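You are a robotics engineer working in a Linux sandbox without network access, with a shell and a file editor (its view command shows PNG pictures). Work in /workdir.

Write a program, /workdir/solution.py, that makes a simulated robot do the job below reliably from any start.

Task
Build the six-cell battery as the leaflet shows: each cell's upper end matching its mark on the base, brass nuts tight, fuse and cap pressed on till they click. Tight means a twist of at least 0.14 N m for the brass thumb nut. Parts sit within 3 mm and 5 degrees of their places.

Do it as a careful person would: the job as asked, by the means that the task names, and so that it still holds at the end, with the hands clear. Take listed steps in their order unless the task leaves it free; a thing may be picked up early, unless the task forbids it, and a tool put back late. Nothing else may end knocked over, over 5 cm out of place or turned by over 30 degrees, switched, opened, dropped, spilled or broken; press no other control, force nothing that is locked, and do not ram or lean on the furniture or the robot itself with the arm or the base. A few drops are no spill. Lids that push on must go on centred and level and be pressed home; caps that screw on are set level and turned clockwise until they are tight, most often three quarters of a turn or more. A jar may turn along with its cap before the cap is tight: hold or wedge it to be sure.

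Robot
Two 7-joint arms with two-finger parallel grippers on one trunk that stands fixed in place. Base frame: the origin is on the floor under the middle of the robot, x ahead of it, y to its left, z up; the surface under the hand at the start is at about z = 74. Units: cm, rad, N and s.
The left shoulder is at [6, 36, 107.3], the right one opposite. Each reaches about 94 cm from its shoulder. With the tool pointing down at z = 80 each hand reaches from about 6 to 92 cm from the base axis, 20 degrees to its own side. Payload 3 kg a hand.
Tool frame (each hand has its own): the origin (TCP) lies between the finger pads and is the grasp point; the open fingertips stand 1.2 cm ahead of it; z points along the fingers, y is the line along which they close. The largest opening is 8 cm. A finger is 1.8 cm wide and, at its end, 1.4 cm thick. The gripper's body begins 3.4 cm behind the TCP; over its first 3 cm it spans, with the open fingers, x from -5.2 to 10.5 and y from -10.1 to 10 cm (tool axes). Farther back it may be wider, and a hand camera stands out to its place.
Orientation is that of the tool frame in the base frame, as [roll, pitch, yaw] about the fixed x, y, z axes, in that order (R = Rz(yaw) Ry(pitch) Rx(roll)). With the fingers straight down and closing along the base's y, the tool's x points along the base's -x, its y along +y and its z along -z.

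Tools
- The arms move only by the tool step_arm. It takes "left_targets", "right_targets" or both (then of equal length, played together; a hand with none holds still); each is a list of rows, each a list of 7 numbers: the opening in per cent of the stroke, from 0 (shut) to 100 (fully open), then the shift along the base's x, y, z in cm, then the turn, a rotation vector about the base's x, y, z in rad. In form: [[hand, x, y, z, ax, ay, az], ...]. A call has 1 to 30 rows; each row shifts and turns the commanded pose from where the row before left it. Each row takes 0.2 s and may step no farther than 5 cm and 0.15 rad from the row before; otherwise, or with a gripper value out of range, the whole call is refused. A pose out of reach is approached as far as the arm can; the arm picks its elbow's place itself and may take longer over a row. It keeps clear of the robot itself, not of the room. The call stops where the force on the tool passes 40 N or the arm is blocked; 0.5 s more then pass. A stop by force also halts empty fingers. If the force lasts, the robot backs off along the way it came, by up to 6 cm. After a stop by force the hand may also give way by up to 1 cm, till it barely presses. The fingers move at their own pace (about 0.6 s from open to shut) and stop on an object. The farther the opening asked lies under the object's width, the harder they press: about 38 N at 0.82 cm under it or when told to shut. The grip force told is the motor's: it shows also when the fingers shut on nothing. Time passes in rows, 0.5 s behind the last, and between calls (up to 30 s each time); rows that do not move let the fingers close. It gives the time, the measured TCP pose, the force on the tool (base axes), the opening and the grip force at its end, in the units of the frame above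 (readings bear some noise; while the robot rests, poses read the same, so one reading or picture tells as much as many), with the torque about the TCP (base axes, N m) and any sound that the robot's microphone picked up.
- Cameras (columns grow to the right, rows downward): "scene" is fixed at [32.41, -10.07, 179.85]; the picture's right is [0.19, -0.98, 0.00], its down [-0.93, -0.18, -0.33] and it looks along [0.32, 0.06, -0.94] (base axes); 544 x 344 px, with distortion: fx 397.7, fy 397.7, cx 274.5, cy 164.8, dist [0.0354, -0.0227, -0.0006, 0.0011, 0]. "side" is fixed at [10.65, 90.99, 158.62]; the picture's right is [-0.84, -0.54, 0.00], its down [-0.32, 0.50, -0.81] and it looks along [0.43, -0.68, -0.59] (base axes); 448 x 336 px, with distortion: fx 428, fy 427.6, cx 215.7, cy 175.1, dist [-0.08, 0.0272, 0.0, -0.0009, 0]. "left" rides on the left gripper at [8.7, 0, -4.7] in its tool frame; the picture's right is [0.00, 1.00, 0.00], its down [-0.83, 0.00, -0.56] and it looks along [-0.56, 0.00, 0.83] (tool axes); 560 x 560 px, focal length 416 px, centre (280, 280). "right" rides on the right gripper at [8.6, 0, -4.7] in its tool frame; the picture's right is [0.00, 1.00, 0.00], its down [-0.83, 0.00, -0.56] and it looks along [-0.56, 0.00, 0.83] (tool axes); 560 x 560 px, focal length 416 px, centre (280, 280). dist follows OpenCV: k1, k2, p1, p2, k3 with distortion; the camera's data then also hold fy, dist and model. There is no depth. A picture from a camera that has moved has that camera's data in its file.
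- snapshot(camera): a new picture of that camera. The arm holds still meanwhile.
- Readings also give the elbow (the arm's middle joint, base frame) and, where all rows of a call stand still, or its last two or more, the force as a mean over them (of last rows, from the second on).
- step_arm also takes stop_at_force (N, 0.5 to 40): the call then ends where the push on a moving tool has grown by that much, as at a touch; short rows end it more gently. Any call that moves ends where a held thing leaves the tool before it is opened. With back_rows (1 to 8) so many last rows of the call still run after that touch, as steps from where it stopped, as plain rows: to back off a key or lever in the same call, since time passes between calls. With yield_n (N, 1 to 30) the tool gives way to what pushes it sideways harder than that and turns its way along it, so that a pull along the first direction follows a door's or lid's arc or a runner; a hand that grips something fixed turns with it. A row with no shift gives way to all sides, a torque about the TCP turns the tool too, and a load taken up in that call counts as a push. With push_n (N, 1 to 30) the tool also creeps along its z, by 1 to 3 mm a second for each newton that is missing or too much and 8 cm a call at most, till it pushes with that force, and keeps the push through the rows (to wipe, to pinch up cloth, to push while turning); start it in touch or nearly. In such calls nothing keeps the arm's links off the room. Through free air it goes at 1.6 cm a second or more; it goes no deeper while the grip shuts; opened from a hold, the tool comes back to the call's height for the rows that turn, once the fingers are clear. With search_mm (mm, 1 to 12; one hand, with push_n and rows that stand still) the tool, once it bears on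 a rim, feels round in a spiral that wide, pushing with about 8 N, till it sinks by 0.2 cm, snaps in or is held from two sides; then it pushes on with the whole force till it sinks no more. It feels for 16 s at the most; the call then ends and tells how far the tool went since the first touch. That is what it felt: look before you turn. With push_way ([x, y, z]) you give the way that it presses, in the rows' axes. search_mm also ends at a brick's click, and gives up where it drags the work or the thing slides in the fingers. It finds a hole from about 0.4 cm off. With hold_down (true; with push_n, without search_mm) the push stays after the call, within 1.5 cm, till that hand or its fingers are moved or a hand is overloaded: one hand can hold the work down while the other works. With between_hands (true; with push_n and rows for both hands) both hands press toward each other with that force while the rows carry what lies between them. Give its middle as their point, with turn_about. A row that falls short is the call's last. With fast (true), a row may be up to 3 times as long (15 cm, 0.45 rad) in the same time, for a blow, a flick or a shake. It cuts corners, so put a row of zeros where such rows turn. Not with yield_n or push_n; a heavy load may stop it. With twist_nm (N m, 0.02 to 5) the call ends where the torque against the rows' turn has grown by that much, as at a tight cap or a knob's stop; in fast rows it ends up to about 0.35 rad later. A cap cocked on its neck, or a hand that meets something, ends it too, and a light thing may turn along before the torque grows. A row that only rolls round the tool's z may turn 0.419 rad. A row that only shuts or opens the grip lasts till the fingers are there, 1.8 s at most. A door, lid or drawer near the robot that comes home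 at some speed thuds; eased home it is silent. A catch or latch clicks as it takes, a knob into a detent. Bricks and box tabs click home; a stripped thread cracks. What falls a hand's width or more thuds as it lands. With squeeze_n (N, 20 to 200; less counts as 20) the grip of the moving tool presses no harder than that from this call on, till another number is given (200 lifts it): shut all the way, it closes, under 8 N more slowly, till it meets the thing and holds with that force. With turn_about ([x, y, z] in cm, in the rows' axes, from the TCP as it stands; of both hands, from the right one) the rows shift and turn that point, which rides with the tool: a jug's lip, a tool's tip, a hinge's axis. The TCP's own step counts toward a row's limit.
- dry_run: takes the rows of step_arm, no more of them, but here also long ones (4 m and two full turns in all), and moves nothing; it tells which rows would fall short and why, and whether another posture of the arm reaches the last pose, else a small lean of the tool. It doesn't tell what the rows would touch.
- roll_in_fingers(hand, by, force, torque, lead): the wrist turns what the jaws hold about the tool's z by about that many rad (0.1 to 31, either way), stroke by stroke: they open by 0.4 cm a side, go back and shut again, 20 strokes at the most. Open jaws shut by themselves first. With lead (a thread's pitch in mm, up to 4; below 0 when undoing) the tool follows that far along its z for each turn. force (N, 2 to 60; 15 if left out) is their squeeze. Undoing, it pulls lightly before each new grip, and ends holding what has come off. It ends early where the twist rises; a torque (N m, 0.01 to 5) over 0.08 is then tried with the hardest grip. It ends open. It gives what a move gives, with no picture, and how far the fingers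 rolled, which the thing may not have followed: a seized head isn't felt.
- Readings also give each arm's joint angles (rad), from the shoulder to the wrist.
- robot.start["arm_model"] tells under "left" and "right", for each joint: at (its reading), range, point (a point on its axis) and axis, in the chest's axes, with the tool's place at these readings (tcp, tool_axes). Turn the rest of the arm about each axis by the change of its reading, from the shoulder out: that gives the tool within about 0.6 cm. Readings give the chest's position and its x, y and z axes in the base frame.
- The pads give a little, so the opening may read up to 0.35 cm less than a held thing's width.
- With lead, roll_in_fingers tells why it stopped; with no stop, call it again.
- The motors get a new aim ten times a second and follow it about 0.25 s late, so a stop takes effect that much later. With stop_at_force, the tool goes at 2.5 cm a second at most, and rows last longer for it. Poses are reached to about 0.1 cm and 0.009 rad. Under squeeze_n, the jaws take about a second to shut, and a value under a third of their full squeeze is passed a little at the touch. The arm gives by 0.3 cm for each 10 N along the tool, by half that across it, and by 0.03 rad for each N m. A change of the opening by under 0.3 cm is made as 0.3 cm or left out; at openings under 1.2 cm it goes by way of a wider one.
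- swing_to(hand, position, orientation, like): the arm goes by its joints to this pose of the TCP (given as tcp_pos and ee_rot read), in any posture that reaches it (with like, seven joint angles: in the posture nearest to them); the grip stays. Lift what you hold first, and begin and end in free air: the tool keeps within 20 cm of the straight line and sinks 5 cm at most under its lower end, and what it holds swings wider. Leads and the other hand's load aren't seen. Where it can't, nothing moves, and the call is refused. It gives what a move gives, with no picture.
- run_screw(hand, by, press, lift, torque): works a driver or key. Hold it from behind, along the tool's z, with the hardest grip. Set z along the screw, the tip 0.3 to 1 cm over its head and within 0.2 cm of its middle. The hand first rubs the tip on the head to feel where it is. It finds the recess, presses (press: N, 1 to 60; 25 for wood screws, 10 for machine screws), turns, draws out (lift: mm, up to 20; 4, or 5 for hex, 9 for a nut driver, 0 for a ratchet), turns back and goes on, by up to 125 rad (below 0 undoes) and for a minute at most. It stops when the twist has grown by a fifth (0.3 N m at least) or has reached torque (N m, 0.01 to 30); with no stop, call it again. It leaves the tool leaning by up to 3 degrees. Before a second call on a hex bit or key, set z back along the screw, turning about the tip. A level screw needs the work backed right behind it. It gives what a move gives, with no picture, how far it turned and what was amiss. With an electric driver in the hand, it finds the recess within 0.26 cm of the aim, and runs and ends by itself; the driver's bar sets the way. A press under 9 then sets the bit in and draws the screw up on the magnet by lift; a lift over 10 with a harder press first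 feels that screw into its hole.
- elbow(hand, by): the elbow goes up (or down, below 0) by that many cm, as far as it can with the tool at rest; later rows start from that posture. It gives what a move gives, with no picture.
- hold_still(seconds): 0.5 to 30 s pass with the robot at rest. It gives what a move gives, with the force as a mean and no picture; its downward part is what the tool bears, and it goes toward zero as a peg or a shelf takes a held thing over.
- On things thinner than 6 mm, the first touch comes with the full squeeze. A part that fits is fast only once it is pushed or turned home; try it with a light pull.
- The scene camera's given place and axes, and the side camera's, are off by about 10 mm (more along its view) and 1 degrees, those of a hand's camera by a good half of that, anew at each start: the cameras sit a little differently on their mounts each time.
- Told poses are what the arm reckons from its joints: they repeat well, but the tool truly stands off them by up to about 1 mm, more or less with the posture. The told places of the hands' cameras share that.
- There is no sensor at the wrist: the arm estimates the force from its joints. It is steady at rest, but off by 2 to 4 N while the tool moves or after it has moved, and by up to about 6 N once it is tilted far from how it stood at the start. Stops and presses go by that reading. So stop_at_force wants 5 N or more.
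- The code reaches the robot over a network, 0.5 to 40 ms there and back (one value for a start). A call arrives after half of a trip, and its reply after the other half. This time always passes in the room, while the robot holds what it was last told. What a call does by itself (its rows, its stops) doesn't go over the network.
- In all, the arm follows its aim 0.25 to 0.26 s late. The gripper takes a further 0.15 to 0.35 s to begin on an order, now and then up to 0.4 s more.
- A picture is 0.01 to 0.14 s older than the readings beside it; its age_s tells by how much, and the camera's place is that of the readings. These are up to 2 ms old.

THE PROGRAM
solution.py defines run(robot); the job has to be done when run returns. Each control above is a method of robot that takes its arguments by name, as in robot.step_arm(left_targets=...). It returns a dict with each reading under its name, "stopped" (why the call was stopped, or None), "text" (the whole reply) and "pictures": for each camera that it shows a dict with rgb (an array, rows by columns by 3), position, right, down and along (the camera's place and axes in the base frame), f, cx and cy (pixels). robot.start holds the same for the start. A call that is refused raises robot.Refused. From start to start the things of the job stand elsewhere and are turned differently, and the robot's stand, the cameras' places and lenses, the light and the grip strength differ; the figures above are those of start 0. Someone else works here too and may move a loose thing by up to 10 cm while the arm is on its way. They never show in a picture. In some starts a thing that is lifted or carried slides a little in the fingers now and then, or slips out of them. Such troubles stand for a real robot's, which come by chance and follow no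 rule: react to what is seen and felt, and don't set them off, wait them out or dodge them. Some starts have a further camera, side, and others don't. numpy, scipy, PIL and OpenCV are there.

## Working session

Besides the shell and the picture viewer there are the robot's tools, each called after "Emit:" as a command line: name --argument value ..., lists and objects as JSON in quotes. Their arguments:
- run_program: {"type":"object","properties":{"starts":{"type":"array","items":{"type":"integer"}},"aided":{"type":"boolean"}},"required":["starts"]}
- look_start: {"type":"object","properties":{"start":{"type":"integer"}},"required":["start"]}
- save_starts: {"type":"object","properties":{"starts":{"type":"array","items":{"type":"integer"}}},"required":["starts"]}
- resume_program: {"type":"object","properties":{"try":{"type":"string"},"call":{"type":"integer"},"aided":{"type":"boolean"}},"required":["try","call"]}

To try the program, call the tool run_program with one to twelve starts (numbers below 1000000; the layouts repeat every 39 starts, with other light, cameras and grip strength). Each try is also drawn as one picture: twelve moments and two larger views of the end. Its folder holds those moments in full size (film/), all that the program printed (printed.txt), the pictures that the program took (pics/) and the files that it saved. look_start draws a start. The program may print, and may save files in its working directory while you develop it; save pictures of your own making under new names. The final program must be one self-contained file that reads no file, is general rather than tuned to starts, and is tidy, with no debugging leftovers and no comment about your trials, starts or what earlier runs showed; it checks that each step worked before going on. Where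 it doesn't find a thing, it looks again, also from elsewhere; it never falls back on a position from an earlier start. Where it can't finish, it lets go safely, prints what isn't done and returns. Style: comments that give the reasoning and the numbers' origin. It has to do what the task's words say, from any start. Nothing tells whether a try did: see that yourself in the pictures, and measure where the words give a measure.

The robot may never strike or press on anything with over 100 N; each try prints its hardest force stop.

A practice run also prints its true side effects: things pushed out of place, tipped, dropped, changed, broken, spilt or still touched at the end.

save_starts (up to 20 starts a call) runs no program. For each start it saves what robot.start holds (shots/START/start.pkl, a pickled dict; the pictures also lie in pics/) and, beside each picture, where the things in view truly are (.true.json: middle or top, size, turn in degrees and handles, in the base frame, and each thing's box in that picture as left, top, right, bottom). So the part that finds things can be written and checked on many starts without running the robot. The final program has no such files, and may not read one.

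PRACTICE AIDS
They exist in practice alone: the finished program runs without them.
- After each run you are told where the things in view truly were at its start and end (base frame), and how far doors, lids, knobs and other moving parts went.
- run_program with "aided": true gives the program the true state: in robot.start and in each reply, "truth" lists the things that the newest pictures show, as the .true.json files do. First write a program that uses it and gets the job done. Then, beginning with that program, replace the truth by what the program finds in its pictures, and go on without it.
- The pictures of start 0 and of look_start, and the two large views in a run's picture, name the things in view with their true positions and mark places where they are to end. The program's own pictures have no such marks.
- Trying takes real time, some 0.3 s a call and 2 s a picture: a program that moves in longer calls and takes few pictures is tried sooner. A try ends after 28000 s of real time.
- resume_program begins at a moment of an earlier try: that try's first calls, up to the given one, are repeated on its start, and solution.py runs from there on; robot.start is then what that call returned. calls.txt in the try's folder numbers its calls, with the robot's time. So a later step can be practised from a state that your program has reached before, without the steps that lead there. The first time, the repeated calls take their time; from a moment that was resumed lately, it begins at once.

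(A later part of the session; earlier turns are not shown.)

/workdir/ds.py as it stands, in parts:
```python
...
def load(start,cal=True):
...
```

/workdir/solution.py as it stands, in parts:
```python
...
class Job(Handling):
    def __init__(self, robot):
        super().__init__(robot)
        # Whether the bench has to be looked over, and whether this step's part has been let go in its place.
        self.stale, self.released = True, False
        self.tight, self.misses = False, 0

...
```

Emit:
run_program --starts '[223,224,225,226,227,228]' --aided true

```text
start 223: the program ran to its end; ended at 1385 s after 1243 calls; force stops 0; side effects: none; picture: runs/051_start223/film.png
truly, at the start (base frame, cm): battery base middle [69.0, -5.1, 79.4], turned -92.0 degrees; link strip middle [52.1, -3.8, 74.3], turned -57.0 degrees; black cell holder middle [75.2, 17.2, 76.0], turned -90.0 degrees; grey cell holder middle [45.7, 15.9, 74.6], turned 81.0 degrees; contact board middle [81.2, 17.2, 76.4], turned -90.0 degrees; battery cover middle [69.2, 17.2, 75.9], turned -90.0 degrees; lithium cell middle [82.1, -16.6, 77.5], turned -154.0 degrees; lithium cell middle [72.0, -28.3, 78.1], turned -90.0 degrees; lithium cell middle [85.7, -30.4, 77.5], turned 74.0 degrees; lithium cell middle [77.2, -23.1, 78.1], turned -90.0 degrees; lithium cell middle [76.9, -12.5, 77.5], turned 68.0 degrees; lithium cell middle [72.0, -33.5, 78.1], turned -90.0 degrees; brass thumb nut middle [79.7, 1.9, 74.6], turned -173.0 degrees; brass thumb nut middle [47.2, -19.7, 74.6], turned -21.0 degrees; purple fuse middle [65.8, -29.5, 75.0], turned -179.0 degrees; red socket cap middle [81.7, -8.4, 74.8], turned -165.0 degrees
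truly, at the end (base frame, cm): battery base middle [70.7, -6.9, 79.4], turned -116.0 degrees; link strip middle [70.7, -6.9, 75.3], turned -115.0 degrees; black cell holder middle [70.8, -6.9, 76.2], turned -115.0 degrees; grey cell holder middle [70.8, -6.9, 82.2], turned 64.0 degrees; contact board middle [70.8, -6.9, 83.8], turned -116.0 degrees; battery cover middle [70.8, -6.9, 83.5], turned -116.0 degrees; lithium cell middle [71.3, -5.8, 79.1], turned -120.0 degrees; lithium cell middle [68.2, -12.3, 79.1], turned -71.0 degrees; lithium cell middle [69.2, -10.1, 79.1], turned 124.0 degrees; lithium cell middle [70.3, -7.9, 79.1], turned -84.0 degrees; lithium cell middle [73.3, -1.4, 79.1], turned 74.0 degrees; lithium cell middle [72.3, -3.6, 79.1], turned -71.0 degrees; brass thumb nut middle [74.3, 0.5, 84.6], turned -92.0 degrees; brass thumb nut middle [67.2, -14.3, 84.6], turned 96.0 degrees; purple fuse middle [65.8, -29.5, 75.0], turned -179.0 degrees; red socket cap middle [81.7, -8.4, 74.8], turned -165.0 degrees
Looking again, as the contact board slipped out of the fingers.
Looking again, as the nut was not found.
Looking again, as the battery is no longer where it was.

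start 224: the program ran to its end; ended at 1496 s after 1281 calls; force stops 0; side effects: none; picture: runs/051_start224/film.png
truly, at the start (base frame, cm): battery base middle [66.6, 12.4, 79.4], turned 8.0 degrees; link strip middle [57.7, 31.8, 75.7], turned -92.0 degrees; black cell holder middle [40.8, 19.4, 74.6], turned 57.0 degrees; grey cell holder middle [39.2, 38.3, 74.6], turned -52.0 degrees; contact board middle [73.4, 34.1, 76.2], turned -118.0 degrees; battery cover middle [63.7, 31.6, 75.9], turned -92.0 degrees; lithium cell middle [55.9, 1.9, 77.5], turned 127.0 degrees; lithium cell middle [68.1, -12.6, 78.1], turned -98.0 degrees; lithium cell middle [74.2, 0.2, 77.5], turned -123.0 degrees; lithium cell middle [74.0, -8.2, 78.1], turned -98.0 degrees; lithium cell middle [48.7, 5.0, 77.5], turned 81.0 degrees; lithium cell middle [67.4, -17.8, 78.1], turned -98.0 degrees; brass thumb nut middle [42.6, -0.7, 74.6], turned 125.0 degrees; brass thumb nut middle [63.3, 1.5, 74.6], turned -124.0 degrees; purple fuse middle [38.9, -11.5, 74.4], turned 75.0 degrees; red socket cap middle [41.7, 4.8, 74.8], turned -138.0 degrees
truly, at the end (base frame, cm): battery base middle [55.5, 18.6, 79.4], turned -24.0 degrees; link strip middle [55.5, 18.5, 75.3], turned 156.0 degrees; black cell holder middle [55.4, 18.6, 76.2], turned -24.0 degrees; grey cell holder middle [55.5, 18.6, 82.2], turned 156.0 degrees; contact board middle [55.4, 18.6, 83.8], turned -24.0 degrees; battery cover middle [55.4, 18.6, 83.5], turned -24.0 degrees; lithium cell middle [50.0, 21.0, 79.1], turned 177.0 degrees; lithium cell middle [56.5, 18.1, 79.1], turned 178.0 degrees; lithium cell middle [58.8, 17.1, 79.1], turned -77.0 degrees; lithium cell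 middle [52.2, 20.1, 79.1], turned 178.0 degrees; lithium cell middle [54.3, 19.0, 79.1], turned 147.0 degrees; lithium cell middle [61.0, 16.2, 79.1], turned 176.0 degrees; brass thumb nut middle [48.0, 21.9, 84.6], turned 123.0 degrees; brass thumb nut middle [63.0, 15.3, 84.6], turned -3.0 degrees; purple fuse middle [38.9, -11.5, 74.4], turned 75.0 degrees; red socket cap middle [41.7, 4.8, 74.8], turned -138.0 degrees
Looking again, as the minus cell slipped out of the fingers.
Looking again, as the grey holder is no longer where it was.
Looking again, as the battery is no longer where it was.

start 225: the program ran to its end; ended at 1296 s after 1133 calls; force stops 0; side effects: none; picture: runs/051_start225/film.png
truly, at the start (base frame, cm): battery base middle [46.6, 9.7, 79.4], turned 55.0 degrees; link strip middle [75.1, 10.1, 74.3], turned 53.0 degrees; black cell holder middle [75.2, 32.2, 76.0], turned -90.0 degrees; grey cell holder middle [51.8, 37.4, 75.0], turned 125.0 degrees; contact board middle [81.2, 32.2, 76.4], turned -90.0 degrees; battery cover middle [69.2, 32.2, 75.9], turned -90.0 degrees; lithium cell middle [82.4, -11.4, 77.5], turned 162.0 degrees; lithium cell middle [72.9, -10.5, 78.1], turned -90.0 degrees; lithium cell middle [74.1, -26.1, 77.5], turned -73.0 degrees; lithium cell middle [78.1, -5.3, 78.1], turned -90.0 degrees; lithium cell middle [63.8, 12.6, 77.5], turned -139.0 degrees; lithium cell middle [72.9, -15.7, 78.1], turned -90.0 degrees; brass thumb nut middle [48.3, -11.6, 74.6], turned 108.0 degrees; brass thumb nut middle [84.5, 3.0, 74.6], turned -151.0 degrees; purple fuse middle [50.6, -3.8, 74.4], turned 38.0 degrees; red socket cap middle [58.3, -4.1, 75.4], turned 0.0 degrees
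truly, at the end (base frame, cm): battery base middle [46.1, 10.0, 79.4], turned 52.0 degrees; link strip middle [46.2, 10.0, 75.3], turned 52.0 degrees; black cell holder middle [46.1, 10.0, 76.2], turned -127.0 degrees; grey cell holder middle [46.1, 10.0, 82.2], turned 52.0 degrees; contact board middle [46.1, 10.0, 83.8], turned 52.0 degrees; battery cover middle [46.1, 10.0, 83.5], turned 52.0 degrees; lithium cell middle [48.3, 12.9, 79.1], turned 56.0 degrees; lithium cell middle [46.8, 11.0, 79.1], turned -97.0 degrees; lithium cell middle [45.4, 9.1, 79.1], turned -81.0 degrees; lithium cell middle [49.8, 14.8, 79.1], turned -116.0 degrees; lithium cell middle [42.5, 5.2, 79.1], turned -178.0 degrees; lithium cell middle [44.0, 7.2, 79.1], turned -97.0 degrees; brass thumb nut middle [51.1, 16.5, 84.6], turned 178.0 degrees; brass thumb nut middle [41.1, 3.5, 84.6], turned -171.0 degrees; purple fuse middle [50.6, -3.8, 74.4], turned 38.0 degrees; red socket cap middle [58.3, -4.1, 75.4], turned 0.0 degrees
Looking again, as the plus cell slipped out of the fingers.
Looking again, as the minus cell slipped out of the fingers.

start 226: the program ran to its end; ended at 1657 s after 1484 calls; force stops 0; side effects: none; picture: runs/051_start226/film.png
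truly, at the start (base frame, cm): battery base middle [66.9, 5.7, 79.4], turned -90.0 degrees; link strip middle [63.2, 27.2, 75.7], turned -90.0 degrees; black cell holder middle [75.2, 27.2, 76.0], turned -90.0 degrees; grey cell holder middle [48.4, 10.3, 74.6], turned -20.0 degrees; contact board middle [81.2, 27.2, 76.4], turned -90.0 degrees; battery cover middle [51.0, 28.4, 74.5], turned 91.0 degrees; lithium cell middle [50.1, -9.3, 77.5], turned 84.0 degrees; lithium cell middle [74.4, -14.1, 78.1], turned -105.0 degrees; lithium cell middle [75.4, 11.7, 77.5], turned -65.0 degrees; lithium cell middle [80.8, -10.4, 78.1], turned -105.0 degrees; lithium cell middle [80.0, 4.5, 77.5], turned 100.0 degrees; lithium cell middle [73.1, -19.1, 78.1], turned -105.0 degrees; brass thumb nut middle [77.6, -0.5, 74.6], turned -169.0 degrees; brass thumb nut middle [47.8, 2.8, 74.6], turned 18.0 degrees; purple fuse middle [54.6, -1.6, 74.4], turned -50.0 degrees; red socket cap middle [73.4, 5.8, 74.8], turned 170.0 degrees
truly, at the end (base frame, cm): battery base middle [66.5, 5.5, 79.4], turned -95.0 degrees; link strip middle [66.5, 5.5, 75.3], turned -95.0 degrees; black cell holder middle [66.5, 5.6, 76.2], turned -95.0 degrees; grey cell holder middle [66.5, 5.6, 82.2], turned -95.0 degrees; contact board middle [66.5, 5.6, 83.8], turned -95.0 degrees; battery cover middle [66.5, 5.6, 83.5], turned -95.0 degrees; lithium cell middle [66.2, 2.0, 79.1], turned 48.0 degrees; lithium cell middle [66.8, 9.1, 79.1], turned -79.0 degrees; lithium cell middle [66.6, 6.8, 79.1], turned -76.0 degrees; lithium cell middle [66.0, -0.4, 79.1], turned -80.0 degrees; lithium cell middle [67.0, 11.5, 79.1], turned 51.0 degrees; lithium cell middle [66.4, 4.4, 79.1], turned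 -80.0 degrees; brass thumb nut middle [67.2, 13.7, 84.6], turned -169.0 degrees; brass thumb nut middle [65.8, -2.6, 84.6], turned 103.0 degrees; purple fuse middle [60.1, 2.5, 74.4], turned 121.0 degrees; red socket cap middle [40.0, -2.0, 74.8], turned 171.0 degrees
Looking again, as the plus cell slipped out of the fingers.
Looking again, as the plus cell slipped out of the fingers.
Looking again, as the plus cell slipped out of the fingers.
Looking again, as the cover is no longer where it was.

start 227: the program ran to its end; ended at 1066 s after 965 calls; force stops 0; side effects: none; picture: runs/051_start227/film.png
truly, at the start (base frame, cm): battery base middle [58.9, 4.8, 79.4], turned -102.0 degrees; link strip middle [57.0, 26.4, 75.7], turned -88.0 degrees; black cell holder middle [69.0, 26.7, 76.0], turned -88.0 degrees; grey cell holder middle [39.2, 17.0, 74.6], turned -8.0 degrees; contact board middle [75.5, 32.3, 76.3], turned -103.0 degrees; battery cover middle [62.8, 32.2, 75.8], turned 99.0 degrees; lithium cell middle [67.2, -7.8, 77.5], turned -179.0 degrees; lithium cell middle [70.2, -18.8, 78.1], turned -90.0 degrees; lithium cell middle [68.2, -29.5, 77.5], turned -92.0 degrees; lithium cell middle [75.4, -13.6, 78.1], turned -90.0 degrees; lithium cell middle [66.7, 9.4, 77.5], turned -66.0 degrees; lithium cell middle [70.2, -24.0, 78.1], turned -90.0 degrees; brass thumb nut middle [57.8, -29.1, 74.8], turned -80.0 degrees; brass thumb nut middle [43.3, 1.0, 74.6], turned 177.0 degrees; purple fuse middle [44.3, -17.5, 74.4], turned 150.0 degrees; red socket cap middle [48.2, 2.9, 74.8], turned -25.0 degrees
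truly, at the end (base frame, cm): battery base middle [58.8, 4.2, 79.4], turned -102.0 degrees; link strip middle [58.8, 4.2, 75.3], turned -102.0 degrees; black cell holder middle [58.9, 4.2, 76.2], turned -102.0 degrees; grey cell holder middle [58.9, 4.2, 82.2], turned -102.0 degrees; contact board middle [58.9, 4.2, 83.8], turned -102.0 degrees; battery cover middle [58.9, 4.2, 83.5], turned -102.0 degrees; lithium cell middle [59.1, 5.4, 79.1], turned 169.0 degrees; lithium cell middle [58.6, 3.1, 79.1], turned -71.0 degrees; lithium cell middle [60.1, 10.1, 79.1], turned -59.0 degrees; lithium cell middle [59.6, 7.7, 79.1], turned -71.0 degrees; lithium cell middle [58.1, 0.6, 79.1], turned -108.0 degrees; lithium cell middle [57.6, -1.6, 79.1], turned -71.0 degrees; brass thumb nut middle [60.5, 12.2, 84.6], turned 94.0 degrees; brass thumb nut middle [57.2, -3.8, 84.6], turned -104.0 degrees; purple fuse middle [44.3, -17.5, 74.4], turned 150.0 degrees; red socket cap middle [48.2, 2.9, 74.8], turned -25.0 degrees

start 228: the program ran to its end; ended at 1022 s after 926 calls; force stops 0; side effects: none; picture: runs/051_start228/film.png
truly, at the start (base frame, cm): battery base middle [63.0, 0.0, 79.4], turned -90.0 degrees; link strip middle [45.3, -3.0, 74.3], turned 9.0 degrees; black cell holder middle [69.2, 6.1, 75.3], turned -92.0 degrees; grey cell holder middle [44.5, 18.3, 75.0], turned 15.0 degrees; contact board middle [75.7, 22.2, 76.4], turned -89.0 degrees; battery cover middle [53.8, 27.5, 75.7], turned -167.0 degrees; lithium cell middle [53.4, 2.8, 77.5], turned 159.0 degrees; lithium cell middle [71.3, -19.3, 78.1], turned -86.0 degrees; lithium cell middle [74.1, -7.1, 77.5], turned -179.0 degrees; lithium cell middle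 [76.1, -13.7, 78.1], turned -86.0 degrees; lithium cell middle [74.3, -1.3, 77.5], turned 169.0 degrees; lithium cell middle [71.6, -24.5, 78.1], turned -86.0 degrees; brass thumb nut middle [68.4, -32.1, 74.6], turned -142.0 degrees; brass thumb nut middle [39.0, -17.0, 74.6], turned 111.0 degrees; purple fuse middle [45.6, -17.2, 74.4], turned -168.0 degrees; red socket cap middle [41.8, -29.1, 74.8], turned -20.0 degrees
truly, at the end (base frame, cm): battery base middle [62.0, 0.4, 79.4], turned -107.0 degrees; link strip middle [62.0, 0.3, 75.3], turned 73.0 degrees; black cell holder middle [61.9, 0.4, 76.2], turned -107.0 degrees; grey cell holder middle [62.0, 0.4, 82.2], turned 73.0 degrees; contact board middle [62.0, 0.4, 83.8], turned -107.0 degrees; battery cover middle [62.0, 0.4, 83.5], turned -107.0 degrees; lithium cell middle [63.7, 6.2, 79.1], turned 143.0 degrees; lithium cell middle [63.0, 3.9, 79.1], turned -74.0 degrees; lithium cell middle [62.3, 1.6, 79.1], turned 178.0 degrees; lithium cell middle [60.2, -5.3, 79.1], turned -73.0 degrees; lithium cell middle [60.9, -3.0, 79.1], turned -163.0 degrees; lithium cell middle [61.6, -0.7, 79.1], turned -73.0 degrees; brass thumb nut middle [59.5, -7.5, 84.6], turned 18.0 degrees; brass thumb nut middle [64.4, 8.2, 84.6], turned 146.0 degrees; purple fuse middle [45.6, -17.2, 74.4], turned -168.0 degrees; red socket cap middle [41.8, -29.1, 74.8], turned -20.0 degrees
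```

```bash
cd /workdir && cp old/final_1.py solution.py; for d in runs/051_start22[3-8]; do echo $d; grep ' TQ' $d/log.txt | cut -c8- | awk '/free/{printf "%s ", $3; next} {print}' | sed 's/^ *TQ //' | tr '\n' ';' | sed 's/released/\n released/g' | cut -c1-1100; echo; done
```

```text
runs/051_start223
-0.05 -0.09 -0.1 -0.15 -0.14 -0.21 TQ -8.2 start -0.19 [-115.0, -79.0, 97.0] 38.3;0.07 0.9 [-115.0, -80.0, 97.0];0.09 2.1 [-115.0, -81.0, 97.0];0.07 3.4 [-115.0, -82.0, 97.0];0.07 4.5 [-115.0, -83.0, 97.0];0.09 5.8 [-115.0, -85.0, 97.0];0.06 6.6 [-115.0, -85.0, 97.0];0.05 8.0 [-115.0, -87.0, 97.0];0.1 8.9 [-115.0, -88.0, 97.0];0.03 10.3 [-115.0, -89.0, 97.0];0.06 11.3 [-115.0, -90.0, 97.0];0.07 12.7 [-115.0, -91.0, 97.0];0.06 13.5 [-116.0, -92.0, 97.0];
 released -0.05 [-116.0, -92.0, 97.0];-0.18 -0.12 -0.07 -0.09 -0.14 -0.1 TQ 8.2 start -0.08 [-116.0, -92.0, 97.0] 37.7;0.17 0.9 [-116.0, -92.0, 96.0];0.14 2.2 [-116.0, -92.0, 96.0];0.1 3.4 [-116.0, -92.0, 96.0];0.04 4.4 [-116.0, -92.0, 96.0];0.05 5.7 [-116.0, -92.0, 96.0];0.06 7.1 [-116.0, -92.0, 96.0];0.09 7.8 [-116.0, -92.0, 96.0];0.11 9.3 [-116.0, -92.0, 96.0];0.1 10.2 [-116.0, -92.0, 96.0];-0.06 11.5 [-116.0, -92.0, 96.0];-0.01 12.7 [-116.0, -92.0, 96.0];-0.05 13.9 [-116.0, -92.0, 96.0];
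 released -0.08 [-116.0, -92.0, 96.0];

runs/051_start224
0.04 0.07 0.05 0.03 0.02 0.03 TQ -8.2 start 0.03 [-23.0, 130.0, -1.0] 45.2;0.06 0.9 [-23.0, 130.0, -1.0];0.06 2.1 [-23.0, 130.0, -1.0];0.0 3.3 [-23.0, 130.0, -1.0];0.01 4.4 [-23.0, 129.0, -1.0];0.07 5.4 [-23.0, 129.0, -1.0];0.09 6.8 [-23.0, 129.0, -1.0];0.1 7.6 [-23.0, 128.0, -1.0];0.11 9.0 [-23.0, 127.0, -1.0];0.14 10.0 [-23.0, 127.0, -1.0];0.16 11.4 [-23.0, 125.0, -1.0];0.15 12.2 [-23.0, 125.0, -1.0];0.13 13.6 [-23.0, 123.0, -1.0];
 released 0.04 [-23.0, 123.0, -1.0];0.02 0.0 0.01 0.05 0.07 0.07 TQ 8.2 start 0.08 [-23.0, 123.0, -1.0] 44.7;0.17 1.2 [-24.0, 123.0, -2.0];0.13 2.1 [-24.0, 123.0, -2.0];0.14 3.4 [-24.0, 123.0, -2.0];0.14 4.8 [-24.0, 123.0, -2.0];0.17 5.7 [-24.0, 123.0, -2.0];0.16 7.0 [-24.0, 123.0, -2.0];0.08 7.9 [-24.0, 123.0, -3.0];0.13 9.2 [-24.0, 123.0, -3.0];0.08 10.5 [-24.0, 123.0, -3.0];0.08 11.6 [-24.0, 123.0, -3.0];0.07 12.5 [-24.0, 123.0, -3.0];0.15 13.8 [-24.0, 123.0, -3.0];
 released 0.07 [-24.0, 123.0, -3.0];

runs/051_start225
0.11 0.07 0.09 0.05 0.01 -0.01 TQ -8.2 start -0.01 [53.0, -180.0, -170.0] 42.3;0.1 0.7 [53.0, -180.0, -170.0];0.1 2.1 [53.0, -180.0, -170.0];0.06 3.0 [53.0, -180.0, -170.0];0.05 4.4 [53.0, -180.0, -171.0];0.07 5.2 [53.0, -180.0, -171.0];0.05 6.7 [53.0, -180.0, -171.0];0.1 7.6 [53.0, -180.0, -171.0];0.13 8.7 [53.0, -180.0, -171.0];0.11 10.1 [53.0, -180.0, -171.0];0.08 10.9 [53.0, -180.0, -171.0];0.09 12.3 [53.0, -180.0, -171.0];0.08 13.5 [53.0, -180.0, -171.0];
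 released -0.09 [53.0, -180.0, -171.0];-0.06 -0.03 0.0 0.0 0.02 0.06 TQ 8.2 start 0.03 [53.0, -180.0, -171.0] 41.9;0.1 1.4 [53.0, 180.0, -171.0];0.1 2.2 [53.0, 180.0, -171.0];0.1 3.6 [53.0, 180.0, -171.0];0.11 4.7 [52.0, 179.0, -171.0];0.1 5.9 [52.0, 179.0, -171.0];0.13 7.0 [52.0, 179.0, -171.0];0.12 8.1 [52.0, 179.0, -171.0];0.17 9.4 [52.0, 179.0, -171.0];0.13 10.3 [52.0, 179.0, -171.0];0.19 11.7 [52.0, 179.0, -171.0];0.16 12.5 [52.0, 178.0, -171.0];0.15 13.9 [52.0, 178.0, -171.0];
 released 0.04 [52.0, 178.0, -171.0];

runs/051_start226
-0.22 -0.08 -0.05 -0.08 -0.14 -0.04 TQ -8.2 start 0.01 [-95.0, -167.0, 104.0] 29.0;0.05 0.8 [-95.0, -167.0, 104.0];-0.05 1.9 [-95.0, -167.0, 104.0];0.01 2.9 [-95.0, -167.0, 104.0];0.03 4.1 [-95.0, -167.0, 104.0];0.09 5.4 [-95.0, -167.0, 104.0];0.19 6.2 [-95.0, -168.0, 104.0];0.08 7.6 [-95.0, -168.0, 104.0];0.13 8.8 [-95.0, -168.0, 104.0];0.07 9.8 [-95.0, -168.0, 103.0];0.08 11.0 [-95.0, -168.0, 103.0];0.05 12.0 [-95.0, -168.0, 103.0];0.04 13.5 [-95.0, -169.0, 103.0];
 released -0.08 [-95.0, -169.0, 103.0];0.02 0.07 0.02 0.1 -0.05 -0.18 TQ 8.2 start -0.16 [-95.0, -169.0, 103.0] 28.3;0.2 1.0 [-95.0, -169.0, 103.0];0.25 2.4 [-95.0, -169.0, 103.0];0.3 3.2 [-95.0, -169.0, 103.0];0.25 4.6 [-95.0, -169.0, 103.0];0.08 5.7 [-95.0, -169.0, 103.0];0.14 7.0 [-95.0, -169.0, 103.0];0.2 7.8 [-95.0, -169.0, 103.0];0.14 9.3 [-95.0, -169.0, 103.0];0.14 10.2 [-95.0, -169.0, 103.0];0.12 11.4 [-95.0, -169.0, 103.0];0.16 12.7 [-95.0, -169.0, 103.0];0.16 13.9 [-95.0, -169.0, 103.0];
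 released 0.15 [-95.0, -169.0, 103.0];

runs/051_start227
0.17 0.17 0.1 0.08 0.02 0.03 TQ -8.2 start 0.02 [-102.0, 95.0, -103.0] 40.9;0.04 1.1 [-102.0, 95.0, -103.0];0.09 2.3 [-102.0, 95.0, -103.0];0.11 3.5 [-102.0, 95.0, -103.0];0.12 4.7 [-102.0, 95.0, -103.0];0.12 5.6 [-102.0, 95.0, -103.0];0.09 7.2 [-102.0, 95.0, -103.0];0.11 8.1 [-102.0, 95.0, -103.0];0.14 9.2 [-102.0, 95.0, -103.0];0.16 10.3 [-102.0, 95.0, -103.0];0.11 11.7 [-102.0, 95.0, -103.0];0.09 12.6 [-102.0, 94.0, -103.0];0.11 13.9 [-102.0, 94.0, -103.0];
 released -0.01 [-102.0, 94.0, -103.0];0.05 0.09 0.08 0.06 0.09 0.09 TQ 8.2 start 0.09 [-102.0, 94.0, -103.0] 41.0;0.23 0.9 [-102.0, 94.0, -103.0];0.19 2.1 [-102.0, 94.0, -104.0];0.18 3.4 [-102.0, 94.0, -104.0];0.2 4.2 [-102.0, 94.0, -104.0];0.12 5.6 [-102.0, 94.0, -104.0];0.14 7.0 [-102.0, 94.0, -104.0];0.16 7.9 [-102.0, 94.0, -104.0];0.11 9.1 [-102.0, 94.0, -104.0];0.2 10.2 [-102.0, 94.0, -104.0];0.12 11.2 [-102.0, 94.0, -104.0];0.12 12.7 [-102.0, 94.0, -104.0];0.13 13.5 [-102.0, 94.0, -104.0];
 released 0.1 [-102.0, 94.0, -104.0];

runs/051_start228
0.22 0.09 0.08 0.08 0.04 0.0 TQ -8.2 start -0.02 [-107.0, 20.0, 157.0] 45.4;0.11 1.3 [-107.0, 20.0, 157.0];0.16 2.3 [-107.0, 20.0, 156.0];0.14 3.4 [-107.0, 20.0, 156.0];0.03 4.5 [-107.0, 20.0, 155.0];0.08 6.0 [-107.0, 20.0, 154.0];0.13 6.8 [-107.0, 20.0, 153.0];0.16 8.0 [-107.0, 20.0, 152.0];0.14 9.2 [-107.0, 20.0, 151.0];0.13 10.6 [-107.0, 20.0, 149.0];0.12 11.6 [-107.0, 20.0, 148.0];0.21 12.7 [-107.0, 20.0, 147.0];0.09 14.0 [-107.0, 20.0, 146.0];
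 released 0.02 [-107.0, 20.0, 146.0];0.18 0.14 0.09 0.07 0.04 0.04 TQ 8.2 start 0.05 [-107.0, 20.0, 146.0] 44.7;0.12 0.8 [-107.0, 20.0, 146.0];0.08 2.2 [-107.0, 19.0, 146.0];0.06 3.4 [-107.0, 19.0, 146.0];0.05 4.2 [-107.0, 19.0, 146.0];0.07 5.7 [-107.0, 19.0, 146.0];0.18 6.5 [-107.0, 19.0, 146.0];0.24 7.9 [-107.0, 19.0, 146.0];0.39 9.0 [-107.0, 19.0, 146.0];0.33 10.1 [-107.0, 19.0, 146.0];0.37 11.5 [-107.0, 19.0, 146.0];0.39 12.3 [-107.0, 18.0, 146.0];0.48 13.6 [-107.0, 18.0, 146.0];
 released 0.38 [-107.0, 18.0, 146.0];
```

```bash
cd /workdir; cat tmp/tight.py; python3 tmp/tight.py 051; grep -l roll_in_fingers exp/*.py old/*/*.py old/*.py 2>/dev/null | head; grep -l "roll_in_fingers" runs/*/calls.txt | head -20
```

```text
import glob,re,sys,numpy as np
for d in sorted(sum([glob.glob('/workdir/runs/'+a+'*') for a in sys.argv[1:]],[])):
    L=open(d+'/log.txt').read().splitlines(); out=[]; prev=None; soft=False; side=0; last=None
    for l in L:
        w=l.split()
        if len(w)<2: continue
        if w[1]=='NUT': side=1 if float(l.split('[')[1].split()[0])>0 else 0
        if w[1]=='STROKE':
            if w[2]=='0.7': st=(w[3]=='False',float(w[4]),w[5])
            else: soft=True
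        if w[1]=='TRUTH':
            T=[(n.strip(),np.array(eval(p)),int(y)) for n,p,y,t in re.findall(r'([a-z][a-z ]*)\[([^\]]*)\]y(-?\d+)t(\w+)',l)]
            b=[t for t in T if t[0]=='base']; N=[t for t in T if t[0]=='nut' and t[1][2]>84]
            if not b or len(N)<2: continue
            b=b[0]; a=np.radians(b[2]); N.sort(key=lambda t:(t[1]-b[1])@(np.cos(a),np.sin(a),0)); rel=[t[2]-b[2] for t in N]
            if prev and 'st' in dir() and st:
                if side!=last: out.append('|'+'BA'[side])
                last=side
                out.append(('s' if soft else '')+f"{'!' if st[0] else '~'}{np.degrees(st[1]):.0f}/"+('' if soft else f"{(prev[side]-rel[side]+20)%360-20}")); g=st[2]
            prev=rel; soft=False; st=None
    print(d.split('/')[-1].replace('_start',':'),g,' '.join(out))
051:223 38.1 |A s~40/ s!5/ !6/2 s!10/ !12/2 |B s!17/ !17/1 |A s!10/ !13/0
051:224 45.2 |A s~40/ s~40/ s!15/ !13/-1 s!12/ !29/11 |B s!14/ !12/-1 |A s!13/ !10/0
051:225 42.0 |A s~40/ s!40/ !21/20 |B s!10/ !7/-2 |A s~40/ s!3/ !38/28
051:226 29.4 |A s~40/ s~40/ s~40/ s!10/ !16/2 |B s!29/ !2/0 |A s!15/ !15/0
051:227 41.3 |A s~40/ s!29/ !15/15 |B s!10/ ~40/29 s!38/ |A s!2/ !12/0
051:228 44.9 |A s!5/ ~40/30 s!2/ |B s!20/ !5/7 |A !7/-2 !8/-2
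exp/e4.py
old/src_ctx5/i_build.py
runs/011_start36/calls.txt
runs/031_start36/calls.txt
```

```bash
cd /workdir && grep -n -i "twist\|torque" runs/051_start223/log.txt | grep -v " TQ" | cut -c1-420 | head -8; cat src/f_arm.py
```

```text
901: 608.7     +step_arm {'right_targets': 13, 'twist_nm': 0.3} t=707.0 R[68.74, -13.27, 85.75] F[-0.1, -0.9, 0.3] w1.87 J[0.6, 0.7, -0.3, 1.7, 0.2, 0.8, 1.7] | 
911: 623.7     +step_arm {'right_targets': 13, 'twist_nm': 0.3} t=722.9 R[68.71, -13.13, 85.8] F[2.4, -2.5, -2.3] w1.91 J[0.6, 0.6, -0.3, 1.7, 0.2, 0.8, 1.7] | 
921: 638.7     +step_arm {'right_targets': 13, 'twist_nm': 0.3} t=738.8 R[68.64, -13.12, 85.7] F[-3.2, -0.9, -0.3] w1.91 J[0.6, 0.7, -0.3, 1.7, 0.2, 0.8, 1.7] | 
931: 657.9     +step_arm {'right_targets': 13, 'twist_nm': 0.3} t=754.8 R[68.57, -13.07, 85.62] F[-0.2, -0.9, -1.1] w1.91 J[0.6, 0.6, -0.3, 1.7, 0.2, 0.8, 1.7] | 
1084: 772.2     +step_arm {'right_targets': 13, 'twist_nm': 0.3} t=898.8 R[69.5, 3.31, 85.8] F[-0.3, 1.7, 0.9] w1.87 J[0.6, 0.9, -0.1, 1.3, 0.1, 1.0, 1.8] | 
1094: 795.5     +step_arm {'right_targets': 13, 'twist_nm': 0.3} t=914.4 R[69.46, 3.32, 85.78] F[-0.2, 0.0, 0.2] w1.91 J[0.6, 0.9, -0.1, 1.3, 0.1, 1.0, 1.8] | 
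1104: 817.8     +step_arm {'right_targets': 13, 'twist_nm': 0.3} t=930.1 R[69.43, 3.34, 85.76] F[1.1, -1.3, 0.4] w1.91 J[0.6, 0.9, -0.1, 1.3, 0.1, 1.0, 1.8] | 
1114: 842.3     +step_arm {'right_targets': 13, 'twist_nm': 0.3} t=946.1 R[69.41, 3.39, 85.72] F[1.6, -0.1, -1.1] w1.91 J[0.6, 0.9, -0.1, 1.3, 0.1, 1.0, 1.8] | 
# ---------------------------------------------------------------------------
# The arms
# ---------------------------------------------------------------------------

# The tool's axes with the fingers straight down, and the jaws' largest opening, as the task tells them.
DOWN = np.diag([-1.0, 1.0, -1.0])
STROKE = 8.0


def tool_axes(yaw, lean=(0, 0, 0)):
    """Fingers down and turned by yaw, then leant by a level rotation vector."""
    return turn(lean) @ turn(EZ * yaw) @ DOWN


def lean_toward(bearing, angle):
    """The lean that points the fingers by an angle toward a bearing."""
    return angle * np.array([np.sin(bearing), -np.cos(bearing), 0])


def lean_of(tool):
    return np.pi - tilt_of(tool)


def yaw_and_lean(axes):
    lean = unit(np.array([axes[1, 2], -axes[0, 2], 0])) * lean_of(axes)
    return yaw_of(turn(-lean) @ axes @ DOWN), lean


def block_points(xs, ys, zs, spacing=1.0):
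    """Points all over a box, given its limits along each axis."""
    grid = np.stack(np.meshgrid(*[np.linspace(*span, int(np.ptp(span) / spacing) + 2) for span in (xs, ys, zs)]), -1)
    inner = np.zeros(grid.shape[:3], bool)
    inner[1:-1, 1:-1, 1:-1] = True
    return grid[~inner]


# The hand in its tool frame, measured in pictures: body, the box on its back, camera, strut, wrist.
HAND = np.vstack([
    block_points((-2.2, 2.2), (-10, 10), (-9.5, -3.4), 1.3),
    block_points((-5.2, -2.2), (-1.6, 1.6), (-7.4, -3.7)),
    block_points((7.5, 9.6), (-1.2, 1.2), (-5.9, -4.1)),
    block_points((8.6, 10.6), (-1.2, 1.2), (-7.4, -5.9)),
    np.linspace((2.2, 0, -8.6), (8.1, 0, -6.2), 8),
    [(4.4 * np.cos(a), 4.4 * np.sin(a), z) for a in np.arange(16) * np.pi / 8 for z in (-10.3, -13, -16, -20)]])
BOWL = unit(block_points((-1, 1), (-1, 1), (-1, 0), 0.3))
# One finger, from its pad outward: 1.8 wide, and 1.4 thick at its tip, 2.6 at its root.
TIP = 1.2
FINGER = np.vstack([block_points((-0.9, 0.9), (0, thick), (z, z), 0.35)
                    for z, thick in ((TIP, 1.4), (0, 1.7), (-1.7, 2.2), (-3.4, 2.6))])
FINGER = np.unique(FINGER, axis=0)


def finger_points(opening):
    points = FINGER + (0, opening / 2, 0)
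    return np.vstack([points, points * (1, -1, 1)])


def finger_solids(tool, width):
    """A box round each finger, a little generous, for what the fingers hide."""
    return [Prism(None, 2.3, 3.0, -3.5, 1.25, 0, (0, side * (width / 2 + 1.45))).solid(tool) for side in (1, -1)]


class Trouble(Exception):
    """Something is not as expected; the bench has to be looked over again."""


class Failure(Exception):
    """The job can't be finished."""


class Rig:
    """The robot and its newest readings."""

    def __init__(self, robot):
        self.robot, self.readings, self.heard = robot, dict(robot.start), ''

    @property
    def clicked(self):
        """Whether a catch has been heard to snap shut, and not to pop open since."""
        return self.heard.rfind('snap') > self.heard.rfind('pop')

    def call(self, tool, **arguments):
        reply = getattr(self.robot, tool)(**arguments)
        self.readings.update(reply)
        self.heard += reply['text']
        log('   ', '+' + tool, {k: (len(v) if 'targets' in k else v) for k, v in arguments.items() if k not in ('position', 'like', 'orientation')}, brief(reply, arguments))  #DBG
        return reply


class Arm:
    def __init__(self, rig, side):
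        self.rig, self.side = rig, side
        self.sign = 1 if side == 'left' else -1
        self.shoulder = np.array([6, 36 * self.sign, 107.3])
        self.opening = STROKE
        self.camera = Camera()
        # The part in the hand, and its pose in the tool's frame.
        self.load, self.held = None, None
        self.home, self.other = pose((40, 50 * self.sign, 110), DOWN), None
        # Normal equations for compare; the small term settles what the poses so far leave open.
        self.bias, self.equations = np.zeros(3), 0.05 * np.eye(6, 7)
        self.compare(View(rig.readings['pictures'][side], self.camera))
        self.aim = self.pose

    def compare(self, view):
        """Learn from a picture how the camera's told place stands to the tool's reading.

        The reading has a steady bias of 0.5 mm or so, and the camera may be told a few mm off its
        usual seat. Only the latter turns with the tool, so least squares tell them apart."""
        tool = shifted(self.pose, -self.bias)
        slopes = np.c_[np.eye(3), tool[:3, :3]]
        self.equations += slopes.T @ np.c_[slopes, view.told[:3, 3] - apply(tool, CAMERA[:3, 3])]
        self.bias, off = np.linalg.solve(self.equations[:, :6], self.equations[:, 6]).reshape(2, 3)
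        self.camera.seat = shifted(CAMERA, off)

    def reading(self, name):
        return np.array(self.rig.readings[f'{self.side}_{name}'])

    @property
    def pose(self):
        return pose(self.reading('tcp_pos') + self.bias,
                    Rotation.from_euler('xyz', self.reading('ee_rot')).as_matrix())

    @property
    def width(self):
        return float(self.reading('width'))

    def bearing(self, place):
        return np.arctan2(*(place - self.shoulder)[1::-1])

    def wrist_turn(self, target):
        """How far the last joint stands from the middle of its range, near enough.

        That middle is 45 degrees inward of the line from the shoulder."""
        return wrap(yaw_and_lean(target[:3, :3])[0] - self.bearing(target[:3, 3]) + self.sign * 45 * DEG)

    def upright(self, place, wrist_turn):
        """The axes of fingers that point down at a place, with the last joint turned by so much."""
        return tool_axes(self.bearing(place) - self.sign * 45 * DEG + wrist_turn)

    def wrist(self, tool):
        """The wrist's centre: 20.7 behind the TCP and 8.8 off the tool's axis, toward the shoulder."""
        along, outward = tool[:3, 2], unit((tool[:3, 3] - self.shoulder) * (1, 1, 0))
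        return tool[:3, 3] - 20.7 * along - 8.8 * unit(outward - along * (outward @ along))

    def wrist_clear(self, relief, tool):
        """Whether the wrist, a ball of 8 cm radius, stays over things; it comes low when the tool leans far."""
        return headroom(np.maximum(relief.wide, relief.clutter), self.wrist(tool) + 8 * BOWL) > 0.5

    def reach_left(self, target):
        """By how much the wrist's centre stays within the arm's stretch, which is 71.9 by its model."""
        return 71.9 - distance(self.wrist(target), self.shoulder)

    def might_reach(self, target):
        # The last joint turns 164 degrees each way; 10 are kept for the rough reckoning.
        return self.reach_left(target) > 0.8 and abs(self.wrist_turn(target)) < 154 * DEG

    @property
    def parked(self):
        return distance(self.aim[:3, 3], self.home[:3, 3]) < 1

    def way_home(self):
        # 100 is over everything, even with a cell in the hand.
        return [] if self.parked else [at_height(self.aim, max(self.aim[2, 3], 100)), self.home]

    def reaches(self, *targets):
        """Whether the robot's own dry run gets through these poses, once the other arm is parked."""
        def long_rows(arm, ends):
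            return [tool for leg in zip([arm.aim, *ends], ends) for tool in arm.path(*leg)[::-6][::-1]]

        first, then = long_rows(self.other, self.other.way_home()), long_rows(self, targets)
        rows = {self.side + '_targets': self.rows([self.aim] * len(first) + then)}
        if first:
            rows[self.other.side + '_targets'] = self.other.rows(first + first[-1:] * len(then))
        try:
            return 'every row is in reach' in self.rig.robot.dry_run(**rows)['text']
        except self.rig.robot.Refused:
            return False

    def path(self, start, end, pace=4.5):
        """Poses from start to end, a row apart; the wrist turns through its range's middle.

        A row may step 5 cm and 0.15 rad; pace and the 0.14 stay a little under that."""
        (yaw, lean), (_, last_lean) = yaw_and_lean(start[:3, :3]), yaw_and_lean(end[:3, :3])
        swing = (self.wrist_turn(end) - self.wrist_turn(start)
                 + self.bearing(end[:3, 3]) - self.bearing(start[:3, 3]))
        shift = end[:3, 3] - start[:3, 3]
        count = int(max(np.linalg.norm(shift) / pace, (abs(swing) + distance(lean, last_lean)) / 0.14)) + 1
        return [pose(start[:3, 3] + s * shift, tool_axes(yaw + s * swing, lean + s * (last_lean - lean)))
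                for s in np.arange(1, count + 1) / count]

    def rows(self, poses):
        return [[100 * self.opening / STROKE, *map(float, b[:3, 3] - a[:3, 3]),
                 *map(float, rotvec_of(b[:3, :3] @ a[:3, :3].T))] for a, b in zip([self.aim, *poses], poses)]

    def follow(self, poses, **options):
        """Play poses row by row. True if the arm got to the last one."""
        for k in range(0, len(poses), 30):
            rows = self.rows(poses[k:k + 30])
            reply = self.rig.call('step_arm', **{self.side + '_targets': rows}, **options)
            self.aim = poses[k:k + 30][-1]
            # After a stop, or short of a far pose, the robot's own aim is where it stands.
            miss = difference(self.aim, self.pose)
            if reply['stopped'] or np.linalg.norm(miss[:3]) > 0.6 or np.linalg.norm(miss[3:]) > 0.06:
                self.aim = self.pose
            if self.load and self.width < 0.2:
                lost, self.load = self.load, None
                raise Trouble(f'the {lost.kind.name} slipped out of the fingers')
            if reply['stopped']:
                return False
        return not poses or self.aim is poses[-1]

    def move(self, *targets, pace=4.5, **options):
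        poses = [self.aim]
        for target in targets:
            poses += self.path(poses[-1], target, pace)
        return self.follow(poses[1:], **options)

    def swing(self, target):
        """Go to a pose high in the air, and arrive with the elbow on top.

        Row by row the elbow wanders, and near the shoulder that winds the first joints to their ends."""
        like = [-self.sign * self.bearing(target[:3, 3]), 0, 0, 2.2, 0, 1.1, self.sign * self.wrist_turn(target) - 0.79]
        try:
            self.rig.call('swing_to', hand=self.side, position=target[:3, 3].tolist(), like=list(map(float, like)),
                          orientation=Rotation.from_matrix(target[:3, :3]).as_euler('xyz').tolist())
            self.aim = self.pose
        except self.rig.robot.Refused:
            log('SWING REFUSED')  #DBG
            self.move(target)

    def park(self):
        if not self.parked:
            self.move(self.way_home()[0])
            self.swing(self.home)

    def straighten(self):
        """Bring the elbow back on top; the third joint tells how far it has wandered."""
        if abs(self.reading('joint angles')[2]) > 0.8:
            self.rig.call('elbow', hand=self.side, by=30)
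        if abs(self.reading('joint angles')[2]) > 1.2:
            self.move(at_height(self.aim, max(self.aim[2, 3], 100)))
            self.swing(self.home)

    def settle(self, target, points, within=0.035):
        """Go to the target so that points of the tool's frame are right from side to side.

        The arm ignores steps under 1 mm and lands with a scatter that its readings show,
        so it goes 4 mm up and back, aiming off by most of its last miss."""
        def miss():
            return np.linalg.norm((apply(self.pose, points) - apply(target, points))[:, :2], axis=1).max()

        if miss() > 0.3 or np.linalg.norm(difference(target, self.pose)[3:]) > 0.03:
            self.move(target, pace=2)
        for _ in range(6):
            if miss() < within:
                return
            aim = nudged(self.aim, -0.7 * difference(target, self.pose))
            self.move(shifted(aim, 0.4 * EZ) @ level((0, 0, 0), 0.012), aim)

    def grip(self, opening, **options):
        self.opening = float(np.clip(opening, 0, STROKE))
        self.follow([self.aim], **options)
        return self.width

    def look(self, past_load=True):
        picture = self.rig.robot.snapshot(camera=self.side)['pictures'][self.side]
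        view = View(picture, self.camera, finger_solids(self.pose, self.width))
        self.compare(view)
        if self.load and past_load:
            view.solids += Part(self.load.kind, view.tool @ self.held).solids()
        keep(self, picture)  #DBG
        return view
```

```bash
cd /workdir && cat exp/e4.py | head -70; grep -n "roll_in" -B3 -A12 old/src_ctx5/i_build.py | head -70; grep -h "roll_in" runs/011_start36/log.txt runs/031_start36/log.txt | cut -c1-700 | head -20; python3 - <<'EOF'
import json,glob
f=glob.glob('shots/0/pics/*scene*.true.json')[0]
j=json.load(open(f))
j=j if isinstance(j,list) else list(j.values())[0]
for t in j:
    if 'nut' in t['name'] or 'battery base' in t['name']: print(t)
EOF
```

```text
def run(robot):
    rig,L,R=setup(robot)
    base=level([62.5,-1.2,74.0],-95.4*DEG); stack=full_stack()
    for c,x in (([53.7,-4.9,74],8.2),([51,.9,74],-8.2)):
        name='nut'
        w=level(c,0); G=pose([0,0,1.4],tool_axes(0))
        R.opening=4
        w=measure(R,name,w,at_z(w@G,91),spread=[.5,.5,.5,.02,.02,.01]); w=level(w[:3,3],0)
        G=pose([0,0,1.4],tool_axes(-5*DEG))
        R.move(at_z(w@G,91),shifted(w@G,3*EZ)); R.move(w@G,stop_at_force=6)
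        R.grip(0)
        R.move(shifted(R.aim,2*EZ),pace=1); R.move(at_z(R.aim,93))
        held=in_hand(R,name,inverse(G))
        spin=yaw_of(inverse(held)@pose(axes=DOWN)); held=held@level([0,0,0],spin+np.pi/2)
        hover=base@pose([x,0,14])@inverse(held)
        base=measure(R,'base',base,hover,((0,4,0),(0,-4,0)),hidden=lambda:[p.solid(R.pose@held,.05) for p in SHAPES[name]],shape=stack)
        base=level(base[:3,3],yaw_of(base))
        R.settle(base@pose([x,0,11.2])@inverse(held)); R.look()
        ok=R.move(base@pose([x,0,10.2])@inverse(held),pace=.15,stop_at_force=5)
        R.look(); log('OK',ok,difference(base@pose([x,0,0]),R.pose@held))
        for k in range(4):
            r=rig.call('roll_in_fingers',hand='right',by=31,force=15,torque=0.22,lead=0.8)
            log('TEXT',r['text'])
            R.look(); log('OK',difference(base@pose([x,0,0]),R.pose@held)); truth(R,'base nut')
            if r['stopped'] or 'twist' in r['text']: break
        R.aim=R.pose; R.opening=4
        R.move(at_z(R.aim,93))
        break
210-        for tries_left in range(4)[::-1] if fully and not QUICK else ():
211-            arm.move(pose(nut + NUT_GRIP, arm.upright(nut, 0)))
212-            arm.settle(pose(nut + NUT_GRIP, arm.aim[:3, :3]), np.zeros((1, 3)), 0.05)
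213:            reply = self.rig.call('roll_in_fingers', hand=arm.side, by=16, force=15, torque=TIGHT, lead=10 * PITCH)
214-            arm.aim, arm.opening = arm.pose, arm.width
215-            log('ROLLED', brief(reply)[-250:])  #DBG
216-            if 'twist' in reply['text']:
217-                break
218-            if not tries_left:
219-                raise Trouble('a nut did not come tight')
220-            nut = self.see_nut(arm, nut)
221-        arm.move(shifted(arm.aim, 3 * EZ), pace=1.5)
222-        truth(self, 'all')  #DBG
223-
224-    def tighten_nuts(self):
225-        """The stack rests on the cells, 2 cm inside the posts, so one nut alone would lever its far
 189.0     roll_in_fingers {'hand': 'right', 'by': 31, 'force': 15, 'torque': 0.22, 'lead': 0.8} t=376.7 L[39.97, 49.98, 108.02] F[1.9, 0.6, 0.7] w4.75 R[61.82, -9.44, 85.65] F[0.7, 1.6, -0.6] w3.1 | fingers rolled: 20.595 / strokes: 7
 287.7     roll_in_fingers {'hand': 'right', 'by': 31, 'force': 15, 'torque': 0.22, 'lead': 0.8} t=436.4 L[39.97, 49.98, 108.02] F[1.4, -1.2, 0.6] w4.75 R[61.7, -9.5, 85.52] F[1.8, 0.3, 0.1] w3.1 | fingers rolled: 15.708 / strokes: 6
 386.9     roll_in_fingers {'hand': 'right', 'by': 31, 'force': 15, 'torque': 0.22, 'lead': 0.8} t=495.6 L[39.97, 49.97, 108.02] F[1.8, -0.3, 1.6] w4.75 R[61.63, -9.54, 85.45] F[0.8, 0.7, 1.2] w3.1 | fingers rolled: 10.559 / strokes: 6 / stopped: the twist at the wrist rose to the torque asked for
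 461.6     +roll_in_fingers {'hand': 'right', 'by': 16, 'force': 15, 'torque': 0.22, 'lead': 0.8} t=994.4 R[64.51, -1.09, 85.68] F[0.0, -0.6, -0.2] w3.01 J[0.3, 0.7, 0.2, 1.7, -0.2, 0.8, -0.4] | fingers rolled: 16.005 / strokes: 7
 537.4     +roll_in_fingers {'hand': 'right', 'by': 16, 'force': 15, 'torque': 0.22, 'lead': 0.8} t=1063.1 R[64.43, -1.41, 85.65] F[2.1, 0.4, 1.2] w3.13 J[0.3, 0.7, 0.2, 1.7, -0.2, 0.8, -0.4] | fingers rolled: 16.005 / strokes: 7
 608.3     +roll_in_fingers {'hand': 'right', 'by': 16, 'force': 15, 'torque': 0.22, 'lead': 0.8} t=1130.3 R[64.34, -1.4, 85.64] F[-1.5, 0.6, 1.2] w3.02 J[0.7, 0.7, -0.2, 1.7, 0.2, 0.8, 2.0] | fingers rolled: 15.551 / strokes: 7
 672.3     +roll_in_fingers {'hand': 'right', 'by': 16, 'force': 15, 'torque': 0.22, 'lead': 0.8} t=1197.7 R[64.3, -1.51, 85.61] F[1.6, 0.6, -1.0] w3.11 J[0.7, 0.7, -0.2, 1.7, 0.2, 0.8, 2.1] | fingers rolled: 15.533 / strokes: 6
 790.0     +roll_in_fingers {'hand': 'left', 'by': 16, 'force': 15, 'torque': 0.22, 'lead': 0.8} t=1331.7 L[63.94, -1.84, 85.61] F[1.9, -0.7, 0.8] w3.11 J[-0.0, 0.9, 0.8, 1.6, -0.7, 1.0, -3.4] | fingers rolled: 15.533 / strokes: 6
 907.0     +roll_in_fingers {'hand': 'left', 'by': 16, 'force': 15, 'torque': 0.22, 'lead': 0.8} t=1477.0 L[63.75, -1.88, 85.63] F[1.4, -0.8, 0.2] w3.1 J[0.3, 0.7, 0.3, 1.6, -0.3, 0.9, -0.9] | fingers rolled: 16.005 / strokes: 7Traceback (most recent call last):
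  File "<stdin>", line 5, in <module>
TypeError: 'float' object is not iterable
```

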